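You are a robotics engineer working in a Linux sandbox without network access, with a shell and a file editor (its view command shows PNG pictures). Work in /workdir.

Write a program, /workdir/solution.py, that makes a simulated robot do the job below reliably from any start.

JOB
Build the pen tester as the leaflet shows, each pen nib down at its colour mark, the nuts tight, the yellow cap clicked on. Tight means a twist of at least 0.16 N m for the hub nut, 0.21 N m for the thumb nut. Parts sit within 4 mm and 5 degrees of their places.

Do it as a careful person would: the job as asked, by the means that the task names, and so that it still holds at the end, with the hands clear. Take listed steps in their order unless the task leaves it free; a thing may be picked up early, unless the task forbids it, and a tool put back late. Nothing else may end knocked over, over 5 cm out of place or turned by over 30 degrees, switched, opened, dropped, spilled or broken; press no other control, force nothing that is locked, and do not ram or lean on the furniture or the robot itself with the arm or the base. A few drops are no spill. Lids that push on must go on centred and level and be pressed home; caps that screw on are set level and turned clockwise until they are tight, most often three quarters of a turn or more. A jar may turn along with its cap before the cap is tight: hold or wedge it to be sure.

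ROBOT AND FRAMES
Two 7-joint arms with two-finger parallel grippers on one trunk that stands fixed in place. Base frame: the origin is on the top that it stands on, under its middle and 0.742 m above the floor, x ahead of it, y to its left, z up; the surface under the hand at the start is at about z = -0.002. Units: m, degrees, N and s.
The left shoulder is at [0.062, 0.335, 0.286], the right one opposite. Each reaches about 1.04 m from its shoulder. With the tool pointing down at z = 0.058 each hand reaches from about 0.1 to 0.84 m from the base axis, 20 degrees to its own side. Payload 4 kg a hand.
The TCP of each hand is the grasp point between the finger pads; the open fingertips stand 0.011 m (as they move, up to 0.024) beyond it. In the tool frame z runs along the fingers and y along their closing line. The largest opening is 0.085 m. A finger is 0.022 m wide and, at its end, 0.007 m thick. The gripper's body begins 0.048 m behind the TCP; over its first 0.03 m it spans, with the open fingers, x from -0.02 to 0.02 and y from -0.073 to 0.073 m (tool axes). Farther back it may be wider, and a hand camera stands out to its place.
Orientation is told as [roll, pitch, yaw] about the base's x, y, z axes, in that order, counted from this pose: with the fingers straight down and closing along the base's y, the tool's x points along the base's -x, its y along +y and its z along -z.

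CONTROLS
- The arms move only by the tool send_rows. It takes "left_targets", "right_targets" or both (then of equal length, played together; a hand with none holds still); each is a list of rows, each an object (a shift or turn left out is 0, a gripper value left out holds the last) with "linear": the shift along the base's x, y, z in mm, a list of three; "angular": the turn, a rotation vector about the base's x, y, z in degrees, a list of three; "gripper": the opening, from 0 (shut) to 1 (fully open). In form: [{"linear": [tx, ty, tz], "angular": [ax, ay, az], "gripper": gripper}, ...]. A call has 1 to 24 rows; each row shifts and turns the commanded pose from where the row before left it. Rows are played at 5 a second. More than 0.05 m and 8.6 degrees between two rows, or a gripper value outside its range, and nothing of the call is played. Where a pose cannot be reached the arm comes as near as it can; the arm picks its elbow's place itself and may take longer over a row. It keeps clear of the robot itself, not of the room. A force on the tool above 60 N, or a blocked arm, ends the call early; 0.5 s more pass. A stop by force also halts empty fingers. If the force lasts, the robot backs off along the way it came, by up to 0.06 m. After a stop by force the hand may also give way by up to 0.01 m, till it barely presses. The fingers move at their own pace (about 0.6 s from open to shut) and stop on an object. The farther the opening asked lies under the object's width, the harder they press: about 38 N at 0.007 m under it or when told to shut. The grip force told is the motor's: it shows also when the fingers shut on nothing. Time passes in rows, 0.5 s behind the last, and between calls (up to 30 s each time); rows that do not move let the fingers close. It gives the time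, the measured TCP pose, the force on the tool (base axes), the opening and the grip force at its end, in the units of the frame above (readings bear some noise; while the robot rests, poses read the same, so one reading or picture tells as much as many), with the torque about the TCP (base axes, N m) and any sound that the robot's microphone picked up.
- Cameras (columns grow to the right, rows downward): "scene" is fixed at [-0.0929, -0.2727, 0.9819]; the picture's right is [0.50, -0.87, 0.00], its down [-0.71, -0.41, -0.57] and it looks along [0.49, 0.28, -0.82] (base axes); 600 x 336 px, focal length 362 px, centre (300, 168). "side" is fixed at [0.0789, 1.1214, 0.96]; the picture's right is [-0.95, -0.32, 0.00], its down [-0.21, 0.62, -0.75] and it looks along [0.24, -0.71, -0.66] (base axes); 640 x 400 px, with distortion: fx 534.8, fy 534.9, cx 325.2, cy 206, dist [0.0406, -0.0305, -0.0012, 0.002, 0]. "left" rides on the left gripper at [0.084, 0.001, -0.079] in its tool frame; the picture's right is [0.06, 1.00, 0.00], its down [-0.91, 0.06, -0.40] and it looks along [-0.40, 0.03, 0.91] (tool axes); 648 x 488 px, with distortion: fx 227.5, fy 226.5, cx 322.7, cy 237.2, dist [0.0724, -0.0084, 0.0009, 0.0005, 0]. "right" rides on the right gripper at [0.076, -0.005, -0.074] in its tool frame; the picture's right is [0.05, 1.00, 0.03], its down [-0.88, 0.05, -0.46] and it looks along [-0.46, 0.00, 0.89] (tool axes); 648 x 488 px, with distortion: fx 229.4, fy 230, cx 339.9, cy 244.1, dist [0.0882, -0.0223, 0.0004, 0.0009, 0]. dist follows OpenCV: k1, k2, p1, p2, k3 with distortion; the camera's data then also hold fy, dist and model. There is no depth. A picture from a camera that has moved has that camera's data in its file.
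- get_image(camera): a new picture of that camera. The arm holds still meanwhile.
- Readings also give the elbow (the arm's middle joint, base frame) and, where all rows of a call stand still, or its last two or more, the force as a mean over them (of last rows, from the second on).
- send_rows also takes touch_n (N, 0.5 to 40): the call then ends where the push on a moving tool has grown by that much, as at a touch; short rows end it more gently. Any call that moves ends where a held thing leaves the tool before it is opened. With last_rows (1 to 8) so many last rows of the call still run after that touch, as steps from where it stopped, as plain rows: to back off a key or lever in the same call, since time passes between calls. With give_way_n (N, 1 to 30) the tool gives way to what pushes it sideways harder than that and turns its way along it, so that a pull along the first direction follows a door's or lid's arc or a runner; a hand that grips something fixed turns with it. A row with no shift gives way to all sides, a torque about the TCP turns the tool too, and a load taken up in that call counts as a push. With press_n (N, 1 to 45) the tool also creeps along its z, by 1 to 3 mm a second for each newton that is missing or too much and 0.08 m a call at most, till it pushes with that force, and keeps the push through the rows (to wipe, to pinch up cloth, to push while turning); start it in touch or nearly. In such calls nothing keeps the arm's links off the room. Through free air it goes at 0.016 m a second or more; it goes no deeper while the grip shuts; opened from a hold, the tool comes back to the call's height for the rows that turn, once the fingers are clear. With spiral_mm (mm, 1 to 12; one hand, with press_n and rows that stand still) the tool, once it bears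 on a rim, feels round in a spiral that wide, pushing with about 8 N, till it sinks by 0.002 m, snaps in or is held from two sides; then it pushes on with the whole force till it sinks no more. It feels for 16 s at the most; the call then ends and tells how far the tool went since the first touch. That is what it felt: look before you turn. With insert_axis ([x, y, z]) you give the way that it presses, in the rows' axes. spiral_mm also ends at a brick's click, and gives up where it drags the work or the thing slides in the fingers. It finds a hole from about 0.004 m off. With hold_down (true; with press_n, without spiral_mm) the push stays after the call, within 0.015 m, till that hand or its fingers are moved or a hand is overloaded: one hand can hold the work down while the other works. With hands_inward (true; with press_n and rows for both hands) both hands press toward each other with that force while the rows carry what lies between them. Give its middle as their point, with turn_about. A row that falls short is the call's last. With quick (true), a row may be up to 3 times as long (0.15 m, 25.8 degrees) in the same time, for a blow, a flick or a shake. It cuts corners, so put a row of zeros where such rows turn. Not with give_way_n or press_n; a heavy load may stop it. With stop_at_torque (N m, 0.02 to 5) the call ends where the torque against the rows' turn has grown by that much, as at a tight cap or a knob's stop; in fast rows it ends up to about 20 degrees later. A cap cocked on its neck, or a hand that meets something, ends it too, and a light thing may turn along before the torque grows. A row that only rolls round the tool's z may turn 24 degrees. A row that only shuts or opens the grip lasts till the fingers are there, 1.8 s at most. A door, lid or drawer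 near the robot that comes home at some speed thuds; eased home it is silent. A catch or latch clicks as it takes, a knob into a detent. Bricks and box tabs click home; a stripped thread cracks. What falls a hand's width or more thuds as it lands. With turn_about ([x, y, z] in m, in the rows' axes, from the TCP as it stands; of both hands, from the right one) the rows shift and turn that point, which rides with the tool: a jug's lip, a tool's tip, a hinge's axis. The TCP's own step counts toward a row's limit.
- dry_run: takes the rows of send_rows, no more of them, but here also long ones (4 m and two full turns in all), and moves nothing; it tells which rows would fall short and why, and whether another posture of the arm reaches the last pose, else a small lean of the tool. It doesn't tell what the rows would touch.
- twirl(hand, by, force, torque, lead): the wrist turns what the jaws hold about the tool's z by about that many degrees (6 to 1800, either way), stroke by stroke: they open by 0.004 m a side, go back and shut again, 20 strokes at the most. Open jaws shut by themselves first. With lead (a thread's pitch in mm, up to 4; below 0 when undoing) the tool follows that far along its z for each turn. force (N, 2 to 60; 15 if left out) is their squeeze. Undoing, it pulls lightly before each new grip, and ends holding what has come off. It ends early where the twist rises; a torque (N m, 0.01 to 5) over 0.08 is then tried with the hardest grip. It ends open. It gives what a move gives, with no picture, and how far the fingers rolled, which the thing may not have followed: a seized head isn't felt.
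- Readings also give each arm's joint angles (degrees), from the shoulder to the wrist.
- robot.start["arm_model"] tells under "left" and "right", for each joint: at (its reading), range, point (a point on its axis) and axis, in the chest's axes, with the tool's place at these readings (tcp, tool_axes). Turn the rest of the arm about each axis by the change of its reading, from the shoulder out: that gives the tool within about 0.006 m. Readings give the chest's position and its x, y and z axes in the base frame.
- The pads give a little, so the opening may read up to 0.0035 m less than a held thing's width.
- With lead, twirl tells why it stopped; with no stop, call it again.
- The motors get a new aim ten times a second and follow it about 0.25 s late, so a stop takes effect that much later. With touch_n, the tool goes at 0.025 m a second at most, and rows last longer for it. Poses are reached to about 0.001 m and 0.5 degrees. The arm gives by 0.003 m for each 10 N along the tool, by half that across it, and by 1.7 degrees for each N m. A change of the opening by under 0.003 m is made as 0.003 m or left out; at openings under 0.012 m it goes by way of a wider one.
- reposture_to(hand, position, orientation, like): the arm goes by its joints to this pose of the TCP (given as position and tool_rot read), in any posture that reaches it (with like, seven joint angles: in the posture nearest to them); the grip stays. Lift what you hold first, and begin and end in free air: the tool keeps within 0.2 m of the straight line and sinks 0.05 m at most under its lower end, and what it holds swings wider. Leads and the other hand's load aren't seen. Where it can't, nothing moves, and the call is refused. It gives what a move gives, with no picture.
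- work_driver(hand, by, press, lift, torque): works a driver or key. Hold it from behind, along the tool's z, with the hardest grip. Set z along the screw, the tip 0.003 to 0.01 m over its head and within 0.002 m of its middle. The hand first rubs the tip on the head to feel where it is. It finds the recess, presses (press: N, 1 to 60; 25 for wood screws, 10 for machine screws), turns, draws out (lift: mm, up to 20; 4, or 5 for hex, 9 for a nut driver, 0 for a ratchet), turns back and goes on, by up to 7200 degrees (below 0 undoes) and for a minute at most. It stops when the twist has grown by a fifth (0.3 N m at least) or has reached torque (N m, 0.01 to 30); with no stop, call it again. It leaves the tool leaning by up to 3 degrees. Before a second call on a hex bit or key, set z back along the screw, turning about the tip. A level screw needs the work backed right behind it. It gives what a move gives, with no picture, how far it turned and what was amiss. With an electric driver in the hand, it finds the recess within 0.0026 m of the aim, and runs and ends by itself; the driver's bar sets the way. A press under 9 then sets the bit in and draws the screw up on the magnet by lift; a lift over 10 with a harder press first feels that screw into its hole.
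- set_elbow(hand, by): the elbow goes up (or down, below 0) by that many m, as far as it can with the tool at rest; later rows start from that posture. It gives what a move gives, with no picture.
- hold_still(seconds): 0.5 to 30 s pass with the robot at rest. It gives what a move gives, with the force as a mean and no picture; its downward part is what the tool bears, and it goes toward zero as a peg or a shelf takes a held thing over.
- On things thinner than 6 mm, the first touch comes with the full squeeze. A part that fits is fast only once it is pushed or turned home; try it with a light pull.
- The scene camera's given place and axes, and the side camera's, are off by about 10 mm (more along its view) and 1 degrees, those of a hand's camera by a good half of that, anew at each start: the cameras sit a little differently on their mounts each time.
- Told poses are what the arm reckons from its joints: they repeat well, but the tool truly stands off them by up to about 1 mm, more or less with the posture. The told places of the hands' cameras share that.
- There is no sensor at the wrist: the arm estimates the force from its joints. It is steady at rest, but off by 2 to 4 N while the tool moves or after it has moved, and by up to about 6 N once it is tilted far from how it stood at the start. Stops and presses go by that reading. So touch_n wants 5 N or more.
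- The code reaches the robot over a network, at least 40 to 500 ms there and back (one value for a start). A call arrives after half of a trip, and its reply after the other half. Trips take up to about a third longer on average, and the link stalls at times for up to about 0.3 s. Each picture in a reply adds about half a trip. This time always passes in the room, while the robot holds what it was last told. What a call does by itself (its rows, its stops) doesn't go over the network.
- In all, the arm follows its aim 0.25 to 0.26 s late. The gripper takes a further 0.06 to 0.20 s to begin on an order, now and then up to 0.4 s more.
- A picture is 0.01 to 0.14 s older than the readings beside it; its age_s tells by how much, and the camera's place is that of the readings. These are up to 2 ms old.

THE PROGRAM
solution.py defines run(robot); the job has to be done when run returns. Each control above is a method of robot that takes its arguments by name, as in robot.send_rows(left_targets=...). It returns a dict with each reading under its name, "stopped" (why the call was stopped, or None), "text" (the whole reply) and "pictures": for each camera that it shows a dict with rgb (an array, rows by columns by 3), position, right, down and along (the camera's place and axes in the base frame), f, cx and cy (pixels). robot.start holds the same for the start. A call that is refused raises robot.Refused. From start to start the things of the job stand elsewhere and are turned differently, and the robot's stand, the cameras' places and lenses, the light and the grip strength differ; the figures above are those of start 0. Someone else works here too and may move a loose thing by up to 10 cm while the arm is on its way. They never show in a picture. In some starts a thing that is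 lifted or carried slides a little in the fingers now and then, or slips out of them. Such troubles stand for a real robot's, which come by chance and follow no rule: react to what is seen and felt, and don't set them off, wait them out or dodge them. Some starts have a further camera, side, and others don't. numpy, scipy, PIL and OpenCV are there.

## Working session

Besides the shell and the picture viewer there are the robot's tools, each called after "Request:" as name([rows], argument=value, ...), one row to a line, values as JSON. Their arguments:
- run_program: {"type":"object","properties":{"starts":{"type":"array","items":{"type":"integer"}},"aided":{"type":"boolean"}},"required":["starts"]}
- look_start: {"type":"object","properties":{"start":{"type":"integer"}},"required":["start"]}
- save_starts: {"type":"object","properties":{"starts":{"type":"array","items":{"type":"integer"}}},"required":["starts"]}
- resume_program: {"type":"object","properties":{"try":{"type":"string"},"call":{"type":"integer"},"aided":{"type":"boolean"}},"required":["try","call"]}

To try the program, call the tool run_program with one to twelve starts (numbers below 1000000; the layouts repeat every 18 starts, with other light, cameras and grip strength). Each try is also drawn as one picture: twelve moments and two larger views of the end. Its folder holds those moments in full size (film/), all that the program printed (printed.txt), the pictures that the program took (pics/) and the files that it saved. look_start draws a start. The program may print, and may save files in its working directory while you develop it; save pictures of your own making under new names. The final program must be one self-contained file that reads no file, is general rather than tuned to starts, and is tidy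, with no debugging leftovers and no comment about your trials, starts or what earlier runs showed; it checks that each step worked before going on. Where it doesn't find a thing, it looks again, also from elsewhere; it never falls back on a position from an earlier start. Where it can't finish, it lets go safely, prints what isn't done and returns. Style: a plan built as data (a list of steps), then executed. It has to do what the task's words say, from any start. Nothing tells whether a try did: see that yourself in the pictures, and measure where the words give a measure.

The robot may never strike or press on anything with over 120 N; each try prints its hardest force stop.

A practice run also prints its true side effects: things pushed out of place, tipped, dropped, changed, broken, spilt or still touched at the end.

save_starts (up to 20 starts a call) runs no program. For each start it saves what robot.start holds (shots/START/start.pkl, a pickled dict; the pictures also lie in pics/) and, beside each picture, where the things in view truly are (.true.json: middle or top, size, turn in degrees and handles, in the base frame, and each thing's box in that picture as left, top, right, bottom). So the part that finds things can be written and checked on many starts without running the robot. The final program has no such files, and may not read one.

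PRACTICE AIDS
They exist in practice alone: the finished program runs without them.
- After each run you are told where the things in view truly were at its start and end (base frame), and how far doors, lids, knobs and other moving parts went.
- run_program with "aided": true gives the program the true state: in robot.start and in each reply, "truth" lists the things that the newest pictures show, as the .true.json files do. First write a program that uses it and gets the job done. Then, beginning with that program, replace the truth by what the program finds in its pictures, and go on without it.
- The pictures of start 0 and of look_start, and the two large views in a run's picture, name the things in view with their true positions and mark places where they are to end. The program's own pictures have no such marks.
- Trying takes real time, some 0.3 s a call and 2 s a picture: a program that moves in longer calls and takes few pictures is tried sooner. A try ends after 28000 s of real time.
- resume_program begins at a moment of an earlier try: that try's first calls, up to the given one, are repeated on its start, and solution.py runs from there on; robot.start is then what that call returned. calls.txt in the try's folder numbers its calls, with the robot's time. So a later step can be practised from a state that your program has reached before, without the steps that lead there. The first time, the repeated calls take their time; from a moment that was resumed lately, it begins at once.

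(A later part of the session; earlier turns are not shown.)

```bash
cd /workdir && ls && wc -l src/*.py && cat src/00_head.py src/10_geometry.py
```

```text
cache
cl.sh
ed.py
exp
fake.py
lib.py
mk.sh
mont.py
o1.txt
o2.txt
pics
res.py
runs
shots
sm.py
solution.py
src
start0
t.py
t2.py
t3.py
t4.py
tq.py
tr.py
tri0.py
view
   73 src/00_head.py
  153 src/10_geometry.py
  280 src/20_vision.py
  232 src/30_arm.py
  241 src/35_part.py
  173 src/40_bench.py
   67 src/45_search.py
  140 src/50_crew.py
  155 src/55_handling.py
  193 src/60_builder.py
   41 src/70_plan.py
   65 src/dev.py
 1813 total
"""Build the write-out pen tester with a two-armed robot."""
import contextlib
import functools
import itertools
import math
from collections import namedtuple

import cv2
import numpy as np
from scipy import fft
from scipy.optimize import least_squares
from scipy.spatial.transform import Rotation

UP = np.array([0.0, 0.0, 1.0])

# ---------------------------------------------------------------------------
# The kit, in metres at its nominal size; the true size is measured on the base.
# ---------------------------------------------------------------------------

# body: (radius, depth of its lower end) for each round section from the top down;
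# top, bottom: radii of the circles seen on those faces; grip: how far down the fingers go;
# seat: the height of its top over the base once it is fitted; proud: how much higher it rests at first.
Kind = namedtuple("Kind", "body top bottom colour grip seat proud", defaults=(0.0, 0.0, 0.0))
KINDS = {
    "bearing": Kind(((0.018, 0.012),), (0.018, 0.0061), (0.018, 0.0061), "pale", 0.0095, 0.012),
    "wheel": Kind(((0.020, 0.026),), (0.0151, 0.0054), (0.0151, 0.0054), "black", 0.018, 0.026),
    "plate": Kind(((0.016, 0.0185), (0.090, 0.024)), (0.0157, 0.0059), (0.090,), "pale", 0.015, 0.036),
    "cap": Kind(((0.009, 0.016),), (0.0078,), (0.009, 0.0045), "yellow", 0.011, 0.0425, 0.0065),
    "hub nut": Kind(((0.0158, 0.014),), (0.0157, 0.005), (0.0157, 0.005), "orange", 0.0105, 0.050, 0.0065),
    "pillar": Kind(((0.012, 0.075),), (0.0119, 0.0061), (0.0119, 0.0061), "pale", 0.026, 0.075),
    "bridge": Kind(((0.022, 0.012),), (), (), "pale", 0.0095, 0.087),
    "thumb nut": Kind(((0.0148, 0.014),), (0.0146, 0.005), (0.0146, 0.005), "black", 0.0105, 0.101, 0.0065),
    "bush": Kind(((0.015, 0.010), (0.011, 0.034)), (0.0146, 0.009), (0.0105, 0.0085), "pale", 0.008, 0.097),
    "pen": Kind(((0.0079, 0.112), (0.004, 0.138)), (0.0079,), (0.001,), "pale", 0.026, 0.156),
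    "weight": Kind(((0.014, 0.024),), (0.0131,), (0.014, 0.009), "yellow", 0.018, 0.163),
    "shaft": Kind(((0.004, 0.008),), (0.0029,), (), "pale"),
    "stud": Kind(((0.004, 0.0155),), (0.0029,), (), "pale"),
    "hole": Kind(((0.0119, 0.002),), (0.0119,), (), "pale"),
}
# Further circles that show from above: (radius, depth).
LEDGES = {"plate": ((0.090, 0.0185),), "shaft": ((0.004, 0.0012),), "stud": ((0.004, 0.0012), (0.005, 0.0155))}
PEN_COLOURS = ("green", "blue", "red")
BASE_SIZE = np.array([0.2987, 0.1987, 0.035])
# Pins on the base, whose y runs toward the leaflet: x, y and the tip's height over the base.
PINS = {"spindle": (0.0, 0.0, 0.0487), "shaft": (0.0862, -0.0698, 0.0359),
        "left stud": (-0.125, 0.0, 0.1003), "right stud": (0.125, 0.0, 0.1003)}
RACK_HALVES = ((0.088, 0.023, 0.052), (0.112, 0.012, 0.007))
RACK_FLOOR = 0.0037
THREAD_PITCH = 0.00125
TIGHT_TORQUE = 0.42
BRIDGE_LENGTH = 0.286
BRIDGE_HOLES = ((-0.125, 0.0059), (-0.078, 0.0119), (-0.040, 0.0119), (0.059, 0.0119), (0.125, 0.0059))

# The robot (m, degrees).
SIDE = {"left": 1.0, "right": -1.0}
SHOULDER = {hand: np.array([0.06, 0.33 * side, 0.2856]) for hand, side in SIDE.items()}
UPPER_ARM, FOREARM, WRIST_TO_TCP, KNUCKLE = 0.4208, 0.3143, 0.3095, 0.0571
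JOINT_LOW = np.array([-165, -120, -90, 22, -88, -112, -168])
JOINT_HIGH = np.array([165, 120, 90, 143, 88, 114, 168])
FULL_OPENING = 0.085
TOOL_DOWN = np.diag([-1.0, 1.0, -1.0])
CAMERA = np.array([0.08, 0.0, -0.077])
PAD = 0.011
TRAVEL_GAP = 0.025
APPROACH = 0.04
HOVER = 0.012
PLAY = 0.014

TONES = np.array([[1 / 3, 1, 0.5], [1 / 3, -1, 0.5], [1 / 3, 0, -1]], np.float32)
# Brightness, redness and yellowness against the table.
COLOURS = {"pale": (-0.1, -0.04, -0.12), "black": (-1.0, -0.03, -0.12), "yellow": (-0.4, 0.12, 0.45),
           "orange": (-0.4, 0.55, 0.3), "red": (-0.5, 0.75, 0.2), "green": (-0.55, -0.5, 0.0),
           "blue": (-0.45, -0.17, -0.85), "teal": (-0.6, -0.3, -0.45)}
# ---------------------------------------------------------------------------
# Geometry. A pose is [x, y, z, yaw, tilt]: the TCP's place, the hand's turn
# about the vertical and its lean about the closing line (camera up if > 0).
# ---------------------------------------------------------------------------

def unit(v):
    return v / np.maximum(np.linalg.norm(v, axis=-1, keepdims=True), 1e-12)


def wrap(degrees):
    return (degrees + 180.0) % 360.0 - 180.0


def heading(degrees):
    a = np.radians(degrees)
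    return np.stack([np.cos(a), np.sin(a), np.zeros_like(a)], -1)


def bearing(v):
    return np.degrees(np.arctan2(v[..., 1], v[..., 0]))


def turned(yaw, tilt=0.0):
    return Rotation.from_euler("ZY", [yaw, tilt], degrees=True).as_matrix()


def tool_axes(poses):
    ahead, tilt = heading(poses[..., 3]), np.radians(poses[..., 4:5])
    return np.stack([np.sin(tilt) * UP - np.cos(tilt) * ahead, heading(poses[..., 3] + 90),
                     -np.cos(tilt) * UP - np.sin(tilt) * ahead], -1)


def pose_for(point, in_tool, yaw, tilt=0.0):
    """The pose(s) that bring a point of the tool frame to a point of the room."""
    yaw, tilt = np.broadcast_arrays(np.asarray(yaw, float), np.asarray(tilt, float))
    poses = np.stack([0 * yaw, 0 * yaw, 0 * yaw, yaw, tilt], -1)
    poses[..., :3] = point - np.einsum("...ij,...j->...i", tool_axes(poses), in_tool)
    return poses


def shifted(poses, by):
    poses = np.array(poses, float)
    poses[..., :3] += by
    return poses


def backed(poses, by):
    """The pose(s) drawn back along the fingers."""
    return shifted(poses, -by * tool_axes(poses)[..., 2])


def tip_depth(opening):
    """How far the fingertips stand beyond the TCP at this opening."""
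    return 0.0245 - KNUCKLE + math.sqrt(KNUCKLE ** 2 - (opening / 2 - 0.0055) ** 2)


def posture(hand, poses):
    """Elbow-up joint angles, elbow and wrist places, and degrees left to the joints' ends."""
    axes = tool_axes(poses)
    wrist = poses[..., :3] - WRIST_TO_TCP * axes[..., 2]
    reach = wrist - SHOULDER[hand]
    cosine = ((reach ** 2).sum(-1) - UPPER_ARM ** 2 - FOREARM ** 2) / (2 * UPPER_ARM * FOREARM)
    q4 = np.arccos(np.clip(cosine, -1, 1))
    q2 = (np.arctan2(np.hypot(reach[..., 0], reach[..., 1]), reach[..., 2])
          - np.arctan2(FOREARM * np.sin(q4), UPPER_ARM + FOREARM * np.cos(q4)))
    out, across = heading(bearing(reach)), heading(bearing(reach) + 90)
    elbow = SHOULDER[hand] + UPPER_ARM * (np.sin(q2)[..., None] * out + np.cos(q2)[..., None] * UP)
    along = unit(wrist - elbow)
    m = np.stack([np.cross(across, along), across, along], -2) @ axes
    flip = np.where(m[..., 0, 2] < 0, -1.0, 1.0)
    q5 = SIDE[hand] * np.arctan2(flip * m[..., 1, 2], flip * m[..., 0, 2])
    q6 = flip * np.arccos(np.clip(m[..., 2, 2], -1, 1))
    q7 = SIDE[hand] * np.arctan2(-flip * m[..., 2, 1], flip * m[..., 2, 0])
    q1 = -SIDE[hand] * np.radians(bearing(reach))
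    q = np.degrees(np.stack([q1, q2, 0 * q2, q4, q5, q6, q7], -1))
    return q, elbow, wrist, np.minimum(q - JOINT_LOW, JOINT_HIGH - q).min(-1)


def hand_balls(opening):
    """Balls [x, y, z, radius] in the tool frame that fill the gripper, its camera and the wrist."""
    opening = min(opening, FULL_OPENING)
    inner, tip = opening / 2, tip_depth(opening)
    half = [(x, inner + 0.0035, tip - 0.0035, 0.0037) for x in (-0.008, -0.003, 0.003, 0.008)]
    half += [(x, inner + 0.0063, tip - back, 0.0066)
             for x in (-0.0055, 0.0055) for back in (0.011, 0.020, 0.029, 0.038)]
    for x in (-0.006, 0.006):
        half += [(x, inner + 0.021, tip - 0.050, 0.011), (1.7 * x, inner + 0.004, tip - 0.052, 0.010)]
    half += [(0, inner / 2 + 0.040, tip - 0.072, 0.015), (0, 0.056, tip - 0.093, 0.016),
             (0, 0.018, -0.069, 0.021), (-0.044, 0.008, -0.097, 0.017), (0.060, 0.028, -0.152, 0.023)]
    middle = [(0, 0, -back, 0.042) for back in (0.12, 0.16, 0.20, 0.25)]
    middle += [(0, 0, -0.305, 0.056), (0.081, 0, -0.099, 0.026), (0.055, 0, -0.116, 0.012)]
    return np.array(half + [(x, -y, z, r) for x, y, z, r in half] + middle)


def arm_balls(hand, poses, balls):
    """Centres (pose, ball, 3) and radii of the tool's balls and of the arm's links."""
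    poses = np.atleast_2d(poses)
    _, elbow, wrist, _ = posture(hand, poses)
    along = np.linspace(0, 0.24, 5)[:, None]
    centres = [poses[:, None, :3] + balls[:, :3] @ tool_axes(poses).transpose(0, 2, 1)]
    centres += [elbow[:, None] + along * unit(end - elbow)[:, None] for end in (wrist, SHOULDER[hand])]
    return np.concatenate(centres, 1), np.concatenate([balls[:, 3], np.tile(np.linspace(0.1, 0.058, 5), 2)])


class Solid:
    """A box whose upright edges are rounded by `radius`; with no width it is a cylinder."""

    def __init__(self, centre, half, radius=0.0, axes=None):
        self.centre, self.half, self.radius = np.array(centre, float), np.array(half, float), radius
        self.axes = np.eye(3) if axes is None else axes

    @classmethod
    def rod(cls, a, b, radius):
        a, b = np.array(a, float), np.array(b, float)
        axes = turned(bearing(b - a), math.degrees(math.acos(np.clip(unit(b - a)[2], -1, 1))))
        return cls((a + b) / 2, (0, 0, np.linalg.norm(b - a) / 2), radius, axes)

    def distance(self, points):
        q = np.abs((points - self.centre) @ self.axes) - self.half
        side = (np.hypot(np.maximum(q[..., 0], 0), np.maximum(q[..., 1], 0))
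                + np.minimum(np.maximum(q[..., 0], q[..., 1]), 0) - self.radius)
        return (np.hypot(np.maximum(side, 0), np.maximum(q[..., 2], 0))
                + np.minimum(np.maximum(side, q[..., 2]), 0))

    @property
    def ceiling(self):
        return self.centre[2] + np.abs(self.axes[2]) @ self.half + self.radius * np.hypot(*self.axes[2, :2])


def clearance(centres, radii, solids, far=0.08):
    """The least gap between each row of balls and the solids, `far` at the most."""
    gap = np.full(centres.shape[:-2], far)
    flat = centres.reshape(-1, *centres.shape[-2:])
    middle = flat.mean(0)
    spread = np.linalg.norm(flat - middle, axis=-1).max(0) + radii
    for solid in solids:
        near = solid.distance(middle) - spread < far
        if near.any():
            gap = np.minimum(gap, (solid.distance(centres[..., near, :]) - radii[near]).min(-1))
    return gap


def stand_solids():
    """The robot's own fixed parts: the mast and the two arms' feet."""
    solids = [Solid.rod((0, 0, -0.01), (0, 0, 0.05), 0.054), Solid.rod((0, 0, 0.05), (0, 0, 0.09), 0.046),
              Solid((-0.02, 0, 0.103), (0.087, 0.025, 0.019), 0.006),
              Solid.rod((0, 0, 0.1), (-0.15, 0, 0.73), 0.02), Solid.rod((-0.13, 0, 0.73), (-0.13, 0, 1.1), 0.09)]
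    for x, y, z in SHOULDER.values():
        solids += [Solid.rod((x, y, 0), (x, y, z + 0.05), 0.052), Solid((x, y, 0), (0.053, 0.053, 0.004)),
                   Solid((x - 0.04, y, 0.06), (0.025, 0.03, 0.06))]
    return solids
```

```bash
cd /workdir && cat src/20_vision.py src/30_arm.py
```

```text
# ---------------------------------------------------------------------------
# Pictures
# ---------------------------------------------------------------------------

def sample(image, pixels):
    """Interpolated values of an image at an array of [column, row] places."""
    flat = pixels.reshape(-1, 2).astype(np.float32)
    padded = np.concatenate([flat, np.zeros((1024 - len(flat) % 1024, 2), np.float32)]).reshape(-1, 1024, 2)
    values = cv2.remap(image, padded, None, cv2.INTER_LINEAR, borderMode=cv2.BORDER_REPLICATE)
    return values.reshape(-1, *image.shape[2:])[:len(flat)].reshape(pixels.shape[:-1] + image.shape[2:])


class View:
    """A hand camera's picture, with the places of the camera and the tool when it was taken."""

    def __init__(self, picture, arm):
        self.rgb, self.hand, self.fix, self.table_tone = picture["rgb"], arm.hand, arm.camera_fix, arm.table_tone
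        self.tcp, self.tool, self.opening = arm.position, arm.axes, arm.opening
        self.focal = np.array([picture["f"], picture.get("fy", picture["f"])], float)
        self.centre = np.array([picture["cx"], picture["cy"]], float)
        self.dist = np.array(picture.get("dist", np.zeros(5)), float)
        self.told_eye = np.array(picture["position"], float)
        told = np.column_stack([picture["right"], picture["down"], picture["along"]])
        self.told_axes = Rotation.from_matrix(told).as_matrix()

    def place(self, fix):
        """The camera's place and axes with a mounting error (shift, turn) taken out."""
        return self.told_eye + self.told_axes @ fix[:3], self.told_axes @ cv2.Rodrigues(fix[3:])[0]

    @property
    def eye(self):
        return self.place(self.fix)[0]

    def smooth(self):
        return cv2.GaussianBlur(self.rgb.astype(np.float32), (0, 0), 0.7)

    def features(self):
        """Rays (camera axes) and descriptors of small spots that can be recognised elsewhere."""
        sift = cv2.SIFT_create(900, contrastThreshold=0.015, enable_precise_upscale=True)
        spots, codes = sift.detectAndCompute(cv2.cvtColor(self.rgb, cv2.COLOR_RGB2GRAY), None)
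        small = [i for i, spot in enumerate(spots) if spot.size < 8]
        if len(small) < 2:
            return None
        return self.rays(np.array([spots[i].pt for i in small])), codes[small]

    def rays(self, pixels):
        matrix = np.array([[self.focal[0], 0, self.centre[0]], [0, self.focal[1], self.centre[1]], [0, 0, 1]])
        flat = cv2.undistortPointsIter(pixels.reshape(-1, 1, 2), matrix, self.dist, None, None, (3, 30, 1e-9))
        return unit(np.column_stack([flat[:, 0], np.ones(len(flat))]))

    def project(self, points):
        eye, axes = self.place(self.fix)
        local = (points - eye) @ axes
        depth = np.maximum(local[..., 2], 1e-3)
        x, y = np.clip(local[..., 0] / depth, -3, 3), np.clip(local[..., 1] / depth, -3, 3)
        r = np.minimum(x * x + y * y, 2.5)
        k1, k2, p1, p2, k3 = self.dist
        grow = 1 + r * (k1 + r * (k2 + r * k3))
        return self.centre + self.focal * np.stack([x * grow + 2 * p1 * x * y + p2 * (r + 2 * x * x),
                                                    y * grow + p1 * (r + 2 * y * y) + 2 * p2 * x * y], -1)

    def shows(self, points, pixels=None):
        """Which points lie inside the picture and not behind the gripper."""
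        pixels = self.project(points) if pixels is None else pixels
        rows, columns = self.rgb.shape[:2]
        seen = ((pixels[..., 0] > 3) & (pixels[..., 0] < columns - 4)
                & (pixels[..., 1] > 3) & (pixels[..., 1] < rows - 4))
        eye, way = (self.eye - self.tcp) @ self.tool, (points - self.eye) @ self.tool
        for face in (-0.012, 0.012):
            share = (face - eye[0]) / np.minimum(way[..., 0], -1e-6)
            out = np.abs(eye[1] + share * way[..., 1]) - self.opening / 2
            up = tip_depth(self.opening) - eye[2] - share * way[..., 2]
            finger = (up > -0.002) & (out > -0.0015) & ((out < 0.015) | (up > 0.032))
            seen &= ~((share < 1.05) & (finger | (up > 0.06) | ((up > 0.04) & (out > 0.035 - up))))
        return seen

    def tones(self, points):
        """How much brighter, redder and yellower than the table (in logarithms) the points show."""
        return np.log(sample(self.smooth, self.project(points)) + 8) @ TONES - self.table_tone

    def across(self, points, tangents):
        """Pixels of points on edges, and the directions across those edges in the picture."""
        pixels = self.project(points)
        along = unit(self.project(points + 1e-4 * tangents) - pixels)
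        return pixels, along[..., ::-1] * [1, -1]

    def edge_score(self, points, tangents):
        """How well outlines (..., point, 3) lie on edges of the picture, from about 0 to 1."""
        pixels, normal = self.across(points, tangents)
        over, along = (np.linalg.norm(sample(self.smooth, pixels + way) - sample(self.smooth, pixels - way), axis=-1)
                       for way in (0.75 * normal, 0.75 * normal[..., ::-1] * [1, -1]))
        seen = self.shows(points, pixels)
        score = seen * (over - along) / (over + along + 15)
        return score.sum(-1) / np.maximum(seen.sum(-1), 0.6 * seen.shape[-1])

    def find_edges(self, points, tangents, reach):
        """The best edge within `reach` pixels across each point: pixels, normals and weights."""
        pixels, normal = self.across(points, tangents)
        steps = np.arange(-reach - 1, reach + 1.01, 0.5)
        profile = sample(self.smooth, pixels[:, None] + steps[:, None] * normal[:, None])
        slope = np.linalg.norm(profile[:, 2:] - profile[:, :-2], axis=-1)
        before, here, after = slope[:, :-2], slope[:, 1:-1], slope[:, 2:]
        peaks = here * (here >= before) * (here > after)
        best = np.arange(len(points)), np.argmax(np.sqrt(peaks) * np.exp(-0.5 * (steps[2:-2] / reach) ** 2), 1)
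        bend = np.minimum(before - 2 * here + after, -1e-6)[best]
        offset = steps[2:-2][best[1]] + np.clip(0.25 * (before - after)[best] / bend, -0.5, 0.5)
        weight = peaks[best] ** 2 / (peaks[best] ** 2 + 100) * self.shows(points, pixels)
        return pixels + offset[:, None] * normal, normal, weight


def circle(centre, radius, axes=None, count=48):
    """Points and tangents of a circle, level unless axes are given."""
    axes = np.eye(3) if axes is None else axes
    angles = np.linspace(0, 360, count, endpoint=False)
    return centre + radius * heading(angles) @ axes.T, heading(angles + 90) @ axes.T


def segment(a, b, count=24):
    return a + np.linspace(0.04, 0.96, count)[:, None] * (b - a), np.tile(unit(b - a), (count, 1))


def joined(outlines):
    return tuple(np.concatenate(arrays) for arrays in zip(*outlines))


def rectangle(centre, axes, length, width):
    corners = centre + np.array([[1, 1, 0], [-1, 1, 0], [-1, -1, 0], [1, -1, 0]]) * [length / 2, width / 2, 0] @ axes.T
    return joined(segment(a, b, count) for a, b, count in zip(corners, np.roll(corners, -1, 0), (48, 24, 48, 24)))


def hidden(eye, points, solids):
    """Which points the solids hide from the eye(s)."""
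    way = eye - points
    trail = points + np.linspace(0.03, 0.75, 25).reshape(-1, *[1] * way.ndim) ** 1.5 * way
    covered = np.zeros(way.shape[:-1], bool)
    beads = trail.reshape(len(trail), -1, 3)
    middles = beads.mean(1)
    spread = np.linalg.norm(beads - middles[:, None], axis=-1).max(1)
    for solid in solids:
        near = solid.distance(middles) < spread
        if near.any():
            covered |= solid.distance(trail[near]).min(0) < 0
    return covered


def fit_outline(views, outline, guess, spread, reaches=(4, 2, 1.5), solids=()):
    """Fit outline(parameters, eye) -> (points, tangents) to the pictures' edges.

    `spread` tells how far each parameter may be from its guess. Returns the parameters and the
    share of the visible outline that lies on edges.
    """
    guess, spread = np.array(guess, float), np.array(spread, float)
    clear = [~hidden(view.eye, outline(guess, view.eye)[0], solids) for view in views]
    x, unity = np.zeros(len(guess)), np.eye(len(guess))
    for reach in reaches:
        edges = [view.find_edges(*outline(guess + x * spread, view.eye), reach) for view in views]
        weight = np.concatenate([edge[2] * free for edge, free in zip(edges, clear)])

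        def misses(at):
            return np.concatenate([((view.project(outline(guess + at * spread, view.eye)[0]) - pixels) * normal).sum(1)
                                   for view, (pixels, normal, _) in zip(views, edges)])

        miss = misses(x)
        slopes = np.column_stack([(misses(x + 0.01 * e) - miss) / 0.01 for e in unity])
        step = np.zeros(len(x))
        for soft in np.geomspace(reach, 0.4, 6):
            trust = weight / (1 + ((miss + slopes @ step) / soft) ** 2)
            step = -np.linalg.solve(slopes.T * trust @ slopes + unity, slopes.T @ (trust * miss) + x)
        x += step
    seen = sum((view.shows(outline(guess + x * spread, view.eye)[0]) & free).sum() for view, free in zip(views, clear))
    return guess + x * spread, (weight * (np.abs(misses(x)) < 0.8)).sum() / max(seen, 0.4 * len(clear[0]))


def match_spots(views):
    """Spots that two views share: the two views' numbers and the ray in each camera's axes."""
    found = []
    for (i, a), (j, b) in itertools.combinations(enumerate(views), 2):
        if a.features is None or b.features is None or np.linalg.norm(a.told_eye - b.told_eye) < 0.04:
            continue
        pairs = [(m.queryIdx, m.trainIdx) for m, rival in cv2.BFMatcher().knnMatch(a.features[1], b.features[1], 2)
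                 if m.distance < 0.75 * rival.distance]
        first, second = np.array(pairs, int).reshape(-1, 2).T
        ray_a, ray_b = a.features[0][first], b.features[0][second]
        spots, gap, angle = meet(a.told_eye, ray_a @ a.told_axes.T, b.told_eye, ray_b @ b.told_axes.T)
        good = ((np.abs(gap) < 0.03) & (angle > 0.12) & (np.abs(spots[:, 2] - 0.13) < 0.2)
                & a.shows(spots) & b.shows(spots))
        found.append((np.full(good.sum(), i), np.full(good.sum(), j), ray_a[good], ray_b[good]))
    return joined(found)


def meet(eye_a, ray_a, eye_b, ray_b):
    """Where pairs of rays pass nearest, the gap between them there, and the sine of their angle."""
    normal = np.cross(ray_a, ray_b)
    angle = np.maximum(np.linalg.norm(normal, axis=-1), 1e-6)
    apart = eye_b - eye_a
    far = (np.cross(apart, ray_b) * normal).sum(-1) / angle ** 2
    return eye_a + far[:, None] * ray_a, (apart * normal).sum(-1) / angle, angle


def calibrate(views):
    """Find both cameras' mounting errors from shared spots. Returns the spots' places."""
    first, second, ray_a, ray_b = match_spots(views)
    slots = {hand: slice(6 * n, 6 * n + 6) for n, hand in enumerate(SIDE)}

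    def sights(x):
        eyes, axes = map(np.array, zip(*(view.place(x[slots[view.hand]]) for view in views)))
        return (eyes[first], np.einsum("nij,nj->ni", axes[first], ray_a),
                eyes[second], np.einsum("nij,nj->ni", axes[second], ray_b))

    def misses(x, soft):
        gap = meet(*sights(x))[1] / soft
        return np.concatenate([np.sign(gap) * np.sqrt(np.log1p(gap * gap)) * soft / 0.001, x / 0.008])

    x = np.zeros(12)
    for soft in (0.01, 0.003, 0.001):
        x = least_squares(misses, x, args=(soft,), x_scale=1e-3, ftol=1e-4).x
    for view in views:
        view.fix[:] = x[slots[view.hand]]
    spots, gap, angle = meet(*sights(x))
    return spots[(np.abs(gap) < 0.0012) & (angle > 0.2)]


def balance(views):
    """Find the table's colour in each camera from the ground before the robot."""
    ground = Grid((0.25, 0), (0.2, 0.45), 0.03).cells(0.0)
    for hand in SIDE:
        own = [view for view in views if view.hand == hand]
        own[0].table_tone += np.median(np.concatenate([view.tones(ground)[view.shows(ground)] for view in own]), 0)


class Grid:
    """A level patch of the room, cut into cells, into which pictures are redrawn as seen from above."""

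    def __init__(self, centre, half, step, axes=None):
        self.centre, self.step = np.array([centre[0], centre[1], 0.0]), step
        self.axes = np.eye(3) if axes is None else axes
        self.size = tuple(8 * math.ceil(reach / step / 4) for reach in half)

    def points(self, columns, rows, z):
        x, y = (columns - (self.size[0] - 1) / 2) * self.step, (rows - (self.size[1] - 1) / 2) * self.step
        return self.centre + np.stack([x, y, 0 * x + z], -1) @ self.axes.T

    def cells(self, z, every=1):
        return self.points(*np.meshgrid(*(np.arange((every - 1) / 2, n, every) for n in self.size)), z)

    def redraw(self, view, z):
        """The picture laid onto the plane at height z, and its pixels per metre (0 where it shows nothing)."""
        points = self.cells(z, 4)
        pixels, way = view.project(points), view.eye - points
        detail = view.shows(points, pixels) * view.focal[0] * np.maximum(way[..., 2], 0) / (way ** 2).sum(-1)
        pixels, detail = (cv2.resize(a.astype(np.float32), self.size) for a in (pixels, detail))
        return cv2.remap(view.smooth, pixels, None, cv2.INTER_LINEAR, borderMode=cv2.BORDER_REPLICATE), detail

    def tones(self, views, z):
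        """The median tones of all views at each cell."""
        layers = []
        for view in views:
            image, detail = self.redraw(view, z)
            layers.append(np.where(detail[..., None] > 50, np.log(image + 8) @ TONES - view.table_tone, np.inf))
        layers = np.sort(layers, 0)
        middle = np.take_along_axis(layers, np.isfinite(layers).sum(0)[None] // 2, 0)[0]
        return np.where(np.isfinite(middle), middle, 0).astype(np.float32)

    def edges(self, view, z):
        """The spectrum of the edge directions on the plane at height z, taken as complex doubled angles."""
        image, detail = self.redraw(view, z)
        image = cv2.GaussianBlur(image, (0, 0), 0.6)
        dx, dy = (cv2.Scharr(image, -1, *order, scale=1 / 32) for order in ((1, 0), (0, 1)))
        xx, yy, xy = (np.einsum("ijk,ijk->ij", a, b) for a, b in ((dx, dx), (dy, dy), (dx, dy)))
        return fft.fft2((xx - yy + 2j * xy) * (detail > 50) / (xx + yy + 30))

    def matches(self, edges, points, tangents):
        """How well an outline about the origin fits the edge directions when moved to each cell."""
        columns, rows = ((points @ self.axes)[:, :2] / self.step).round().astype(int).T
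        doubled = -((tangents @ self.axes)[:, :2] @ [1, 1j]) ** 2
        kernel = np.zeros(edges.shape, np.complex64)
        np.add.at(kernel, (rows, columns), doubled / np.abs(doubled).sum())
        return fft.ifft2(edges * fft.fft2(kernel).conj()).real
# ---------------------------------------------------------------------------
# Moving one arm
# ---------------------------------------------------------------------------

class Setback(Exception):
    """An action did not work; the step may be tried again."""


def straight(a, b, step=0.015, turn=6.0):
    """Poses on the straight way from a (left out) to b."""
    way = np.array(b, float) - a
    way[3] = wrap(way[3])
    count = max(1, math.ceil(max(np.linalg.norm(way[:3]) / step, np.linalg.norm(way[3:]) / turn)))
    return a + np.linspace(0, 1, count + 1)[1:, None] * way


def to_polar(hand, pose):
    """A pose as seen from the shoulder: bearing, radius, height, the wrist's twist and tilt."""
    out = pose[:3] - SHOULDER[hand]
    twist = wrap(pose[3] - bearing(out) - 180)
    joint = -SIDE[hand] * posture(hand, pose)[0][6]
    return np.array([bearing(out), np.hypot(*out[:2]), pose[2], joint + wrap(twist - joint), pose[4]])


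def from_polar(hand, polar):
    poses = np.array(polar, float)
    poses[..., 3] = wrap(poses[..., 3] + poses[..., 0] + 180)
    poses[..., :2] = (SHOULDER[hand] + poses[..., 1:2] * heading(poses[..., 0]))[..., :2]
    return poses


def swing(hand, stops, fineness=1):
    """Poses through the given polar stops, close enough together to be played as rows."""
    poses = []
    for a, b in itertools.pairwise(np.array(stops, float)):
        way = b - a
        length = math.hypot(math.radians(way[0]) * max(a[1], b[1]), way[1], way[2])
        turn = max(math.hypot(way[0] + way[3], way[4]), abs(way[0]), abs(way[3]))
        count = max(not poses, math.ceil(fineness * max(length / 0.035, turn / 8.0) - 1e-6))
        poses.append(from_polar(hand, a + np.linspace(0, 1, count + 1)[1:, None] * way))
    return np.concatenate(poses)


class Way:
    """The search for a route of one arm from one pose to another."""

    SPAN = np.array([40, 0.2, 0.2, 90, 25])

    def __init__(self, hand, start, goal, balls, solids):
        self.hand, self.balls, self.solids, self.ends = hand, balls, solids, np.array([start, goal])
        self.first, self.last = to_polar(hand, start), to_polar(hand, goal)
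        self.end_gaps = clearance(*arm_balls(hand, self.ends, balls), solids)
        self.least_slack = min(0.0, posture(hand, self.ends)[3].min()) - 1.0

    def clear(self, stops, share):
        """Whether the stops can be passed with that share of the travel gap, or less near a tight end."""
        poses = swing(self.hand, stops, 3)
        if posture(self.hand, poses)[3].min() < self.least_slack:
            return False
        away = np.linalg.norm((poses[:, None] - self.ends)[..., :3], axis=-1)
        near_ends = self.end_gaps - (1 - 0.8 * share) * np.abs(self.end_gaps) + 0.1 * share * away - 0.0005
        gaps = clearance(*arm_balls(self.hand, poses, self.balls), self.solids, TRAVEL_GAP)
        return (gaps >= np.minimum(share * TRAVEL_GAP, near_ends.min(1))).all()

    def plain(self, lowest):
        """The lowest clear route that goes up, across at `lowest` or higher, and down."""
        for share, height in itertools.product((1.0, 0.5), np.arange(lowest, max(0.47, lowest + 0.01), 0.03)):
            up, over = (np.array([*p[:2], max(p[2], height), *p[3:]]) for p in (self.first, self.last))
            vias = [[], [[*up[:3], *over[3:]]], [[*over[:3], *up[3:]]]]
            vias += [[[p[0], radius, *p[2:4], 0] for p in (up, over)] for radius in (0.3, 0.42) if share < 1]
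            for via in vias:
                if self.clear(stops := [self.first, up, *via, over, self.last], share):
                    return swing(self.hand, stops)
        return None

    def winding(self):
        """A route out of tight corners, from two random trees that grow toward each other."""
        rng, trees = np.random.default_rng(0), ([[self.first]], [[self.last]])

        def nearest(tree, stop):
            return tree[np.linalg.norm(([path[-1] for path in tree] - stop) / self.SPAN, axis=1).argmin()]

        for side in 800 * (0, 1):
            aim = rng.uniform(np.minimum(self.first, self.last) - self.SPAN,
                              np.maximum(self.first, self.last) + self.SPAN)
            path = nearest(trees[side], aim)
            stop = path[-1] + self.SPAN * unit((aim - path[-1]) / self.SPAN * (rng.random(5) < 0.6)) * rng.uniform(0.05, 0.6)
            if self.clear([path[-1], stop], 0.5):
                trees[side].append([*path, stop])
                rest = nearest(trees[1 - side], stop)
                if self.clear([stop, rest[-1]], 0.5):
                    return swing(self.hand, self.shortened([*path, stop, *rest[::-1]][::1 - 2 * side]))
        return None

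    def shortened(self, stops):
        if len(stops) < 3:
            return stops
        skip = next((n for n in range(len(stops) - 1, 1, -1) if self.clear([stops[0], stops[n]], 0.5)), 1)
        return [stops[0], *self.shortened(stops[skip:])]


class Arm:
    """One arm. `pose` is where it was last told to be, `held` the part in its fingers, in the tool frame."""

    def __init__(self, robot, hand):
        self.robot, self.hand, self.reply = robot, hand, robot.start
        self.camera_fix, self.table_tone = np.zeros(6), np.zeros(3, np.float32)
        self.held, self.held_as_seen, self.heard = None, None, []
        self.resync()

    def read(self, name):
        return np.array(self.reply[f"{self.hand}_{name}"], float)

    @property
    def position(self):
        return self.read("position")

    @property
    def axes(self):
        return Rotation.from_euler("xyz", self.read("tool_rot"), degrees=True).as_matrix() @ TOOL_DOWN

    @property
    def opening(self):
        return float(self.read("grip_width"))

    def balls(self):
        return np.concatenate([hand_balls(self.opening), *([self.held.balls()] if self.held else [])])

    def to_room(self, part):
        return part.put(self.position + self.axes @ part.top, self.axes @ part.axes)

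    def to_tool(self, part):
        return part.put((part.top - self.position) @ self.axes, self.axes.T @ part.axes)

    def spans(self, width):
        """Whether the fingers stand as they do on a part of that width."""
        return -0.0045 < self.opening - width < 0.003

    def resync(self):
        """Take the measured pose for the commanded one, as after a call that stopped by itself."""
        _, tilt, yaw = self.read("tool_rot")
        self.pose, self.aim_axes = np.array([*self.position, yaw, tilt]), self.axes

    def call(self, name, **arguments):
        try:
            self.reply = getattr(self.robot, name)(**arguments)
        except self.robot.Refused as refusal:
            raise Setback(f"{name} was refused: {refusal}") from None
        self.heard.append(str(self.reply.get("heard")))
        if self.held and self.opening < self.held.width - 0.005:
            self.resync()
            raise Setback(f"the {self.held.kind} slipped out of the fingers")

    def send(self, rows, **options):
        self.call("send_rows", **{f"{self.hand}_targets": rows}, **options)

    def rows_to(self, poses):
        """Rows in whole tenths of a millimetre, which is as finely as the robot takes them."""
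        places = (1000 * np.concatenate([self.pose[None, :3], poses[:, :3]])).round(1)
        rows, aim = [], Rotation.from_matrix(self.aim_axes)
        for shift, axes in zip(np.diff(places, axis=0), tool_axes(poses)):
            turn = (Rotation.from_matrix(axes) * aim.inv()).as_rotvec(degrees=True).round(2)
            aim = Rotation.from_rotvec(turn, degrees=True) * aim
            rows.append({"linear": shift.round(1).tolist(), "angular": turn.tolist()})
        return rows

    def play(self, poses, opening=None, **options):
        """Go through the poses. False if the arm was stopped or fell short."""
        for first in range(0, len(poses), 24):
            part = poses[first:first + 24]
            rows = self.rows_to(part)
            if opening is not None and first == 0:
                rows[0]["gripper"] = min(1.0, opening / FULL_OPENING)
            self.send(rows, **options)
            if not self.arrived(part[-1]):
                return False
        return True

    def arrived(self, pose):
        if self.reply["stopped"] or np.linalg.norm(self.position - pose[:3]) > 0.006:
            self.resync()
            return False
        self.pose, self.aim_axes = pose.copy(), tool_axes(pose)
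        return True

    def line(self, pose, step=0.015, **options):
        return self.play(straight(self.pose, pose, step), **options)

    def set_opening(self, opening):
        self.send([{"gripper": min(1.0, opening / FULL_OPENING)}])

    def press(self, force, **options):
        self.send([{}] * 5, press_n=force, insert_axis=[0.0, 0.0, -1.0], **options)
        self.resync()

    def let_go(self, width):
        self.held = None
        self.set_opening(max(self.opening + 0.004, width + 0.01))
        self.line(backed(self.pose, APPROACH), 0.01)

    def raise_elbow(self, solids):
        """Twisting the wrist swings the elbow out. Put it back up, at a height where the hand has room to sway."""
        joints, elbow, _, _ = posture(self.hand, self.pose)
        change = np.abs(joints - self.read("joint angles")).max()
        if np.linalg.norm(elbow - self.read("elbow")) < 0.07 and change < 50:
            return
        poses = np.linspace(self.pose, shifted(self.pose, 0.09 * UP), 7)
        gaps = clearance(*arm_balls(self.hand, poses, self.balls()), solids)
        open_way = np.logical_and.accumulate((posture(self.hand, poses)[3] > 0) & (gaps > 0.005))
        for pose in poses[open_way & (gaps > min(0.012 + 0.022 * (change / 50) ** 2, 0.075))][:1]:
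            raised = pose[2] > self.pose[2]
            if raised and not self.line(pose, 0.03):
                raise Setback("the arm was stopped on its way")
            self.call("reposture_to", hand=self.hand, position=pose[:3].tolist(), like=joints.tolist(),
                      orientation=[0.0, float(pose[4]), float(wrap(pose[3]))])
            if not self.arrived(pose) or raised and not self.line(poses[0], 0.03):
                raise Setback("the arm was stopped on its way")

    def follow(self, route, solids, opening=None):
        twists = np.array([to_polar(self.hand, pose)[3] for pose in (self.pose, *route)])
        turned_by = np.cumsum(np.abs(np.diff(twists)))
        legs = math.ceil(turned_by[-1] / 150 + 1e-6)
        for leg in np.split(route, np.searchsorted(turned_by, np.arange(1, legs) * turned_by[-1] / legs)):
            if not self.play(leg, opening):
                raise Setback(f"the arm was stopped on its way ({self.reply['stopped']})")
            self.raise_elbow(solids)

    def picture(self):
        view = View(self.robot.get_image(camera=self.hand)["pictures"][self.hand], self); view.n = REC.n; return view  # DEV
        return View(self.robot.get_image(camera=self.hand)["pictures"][self.hand], self)
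```

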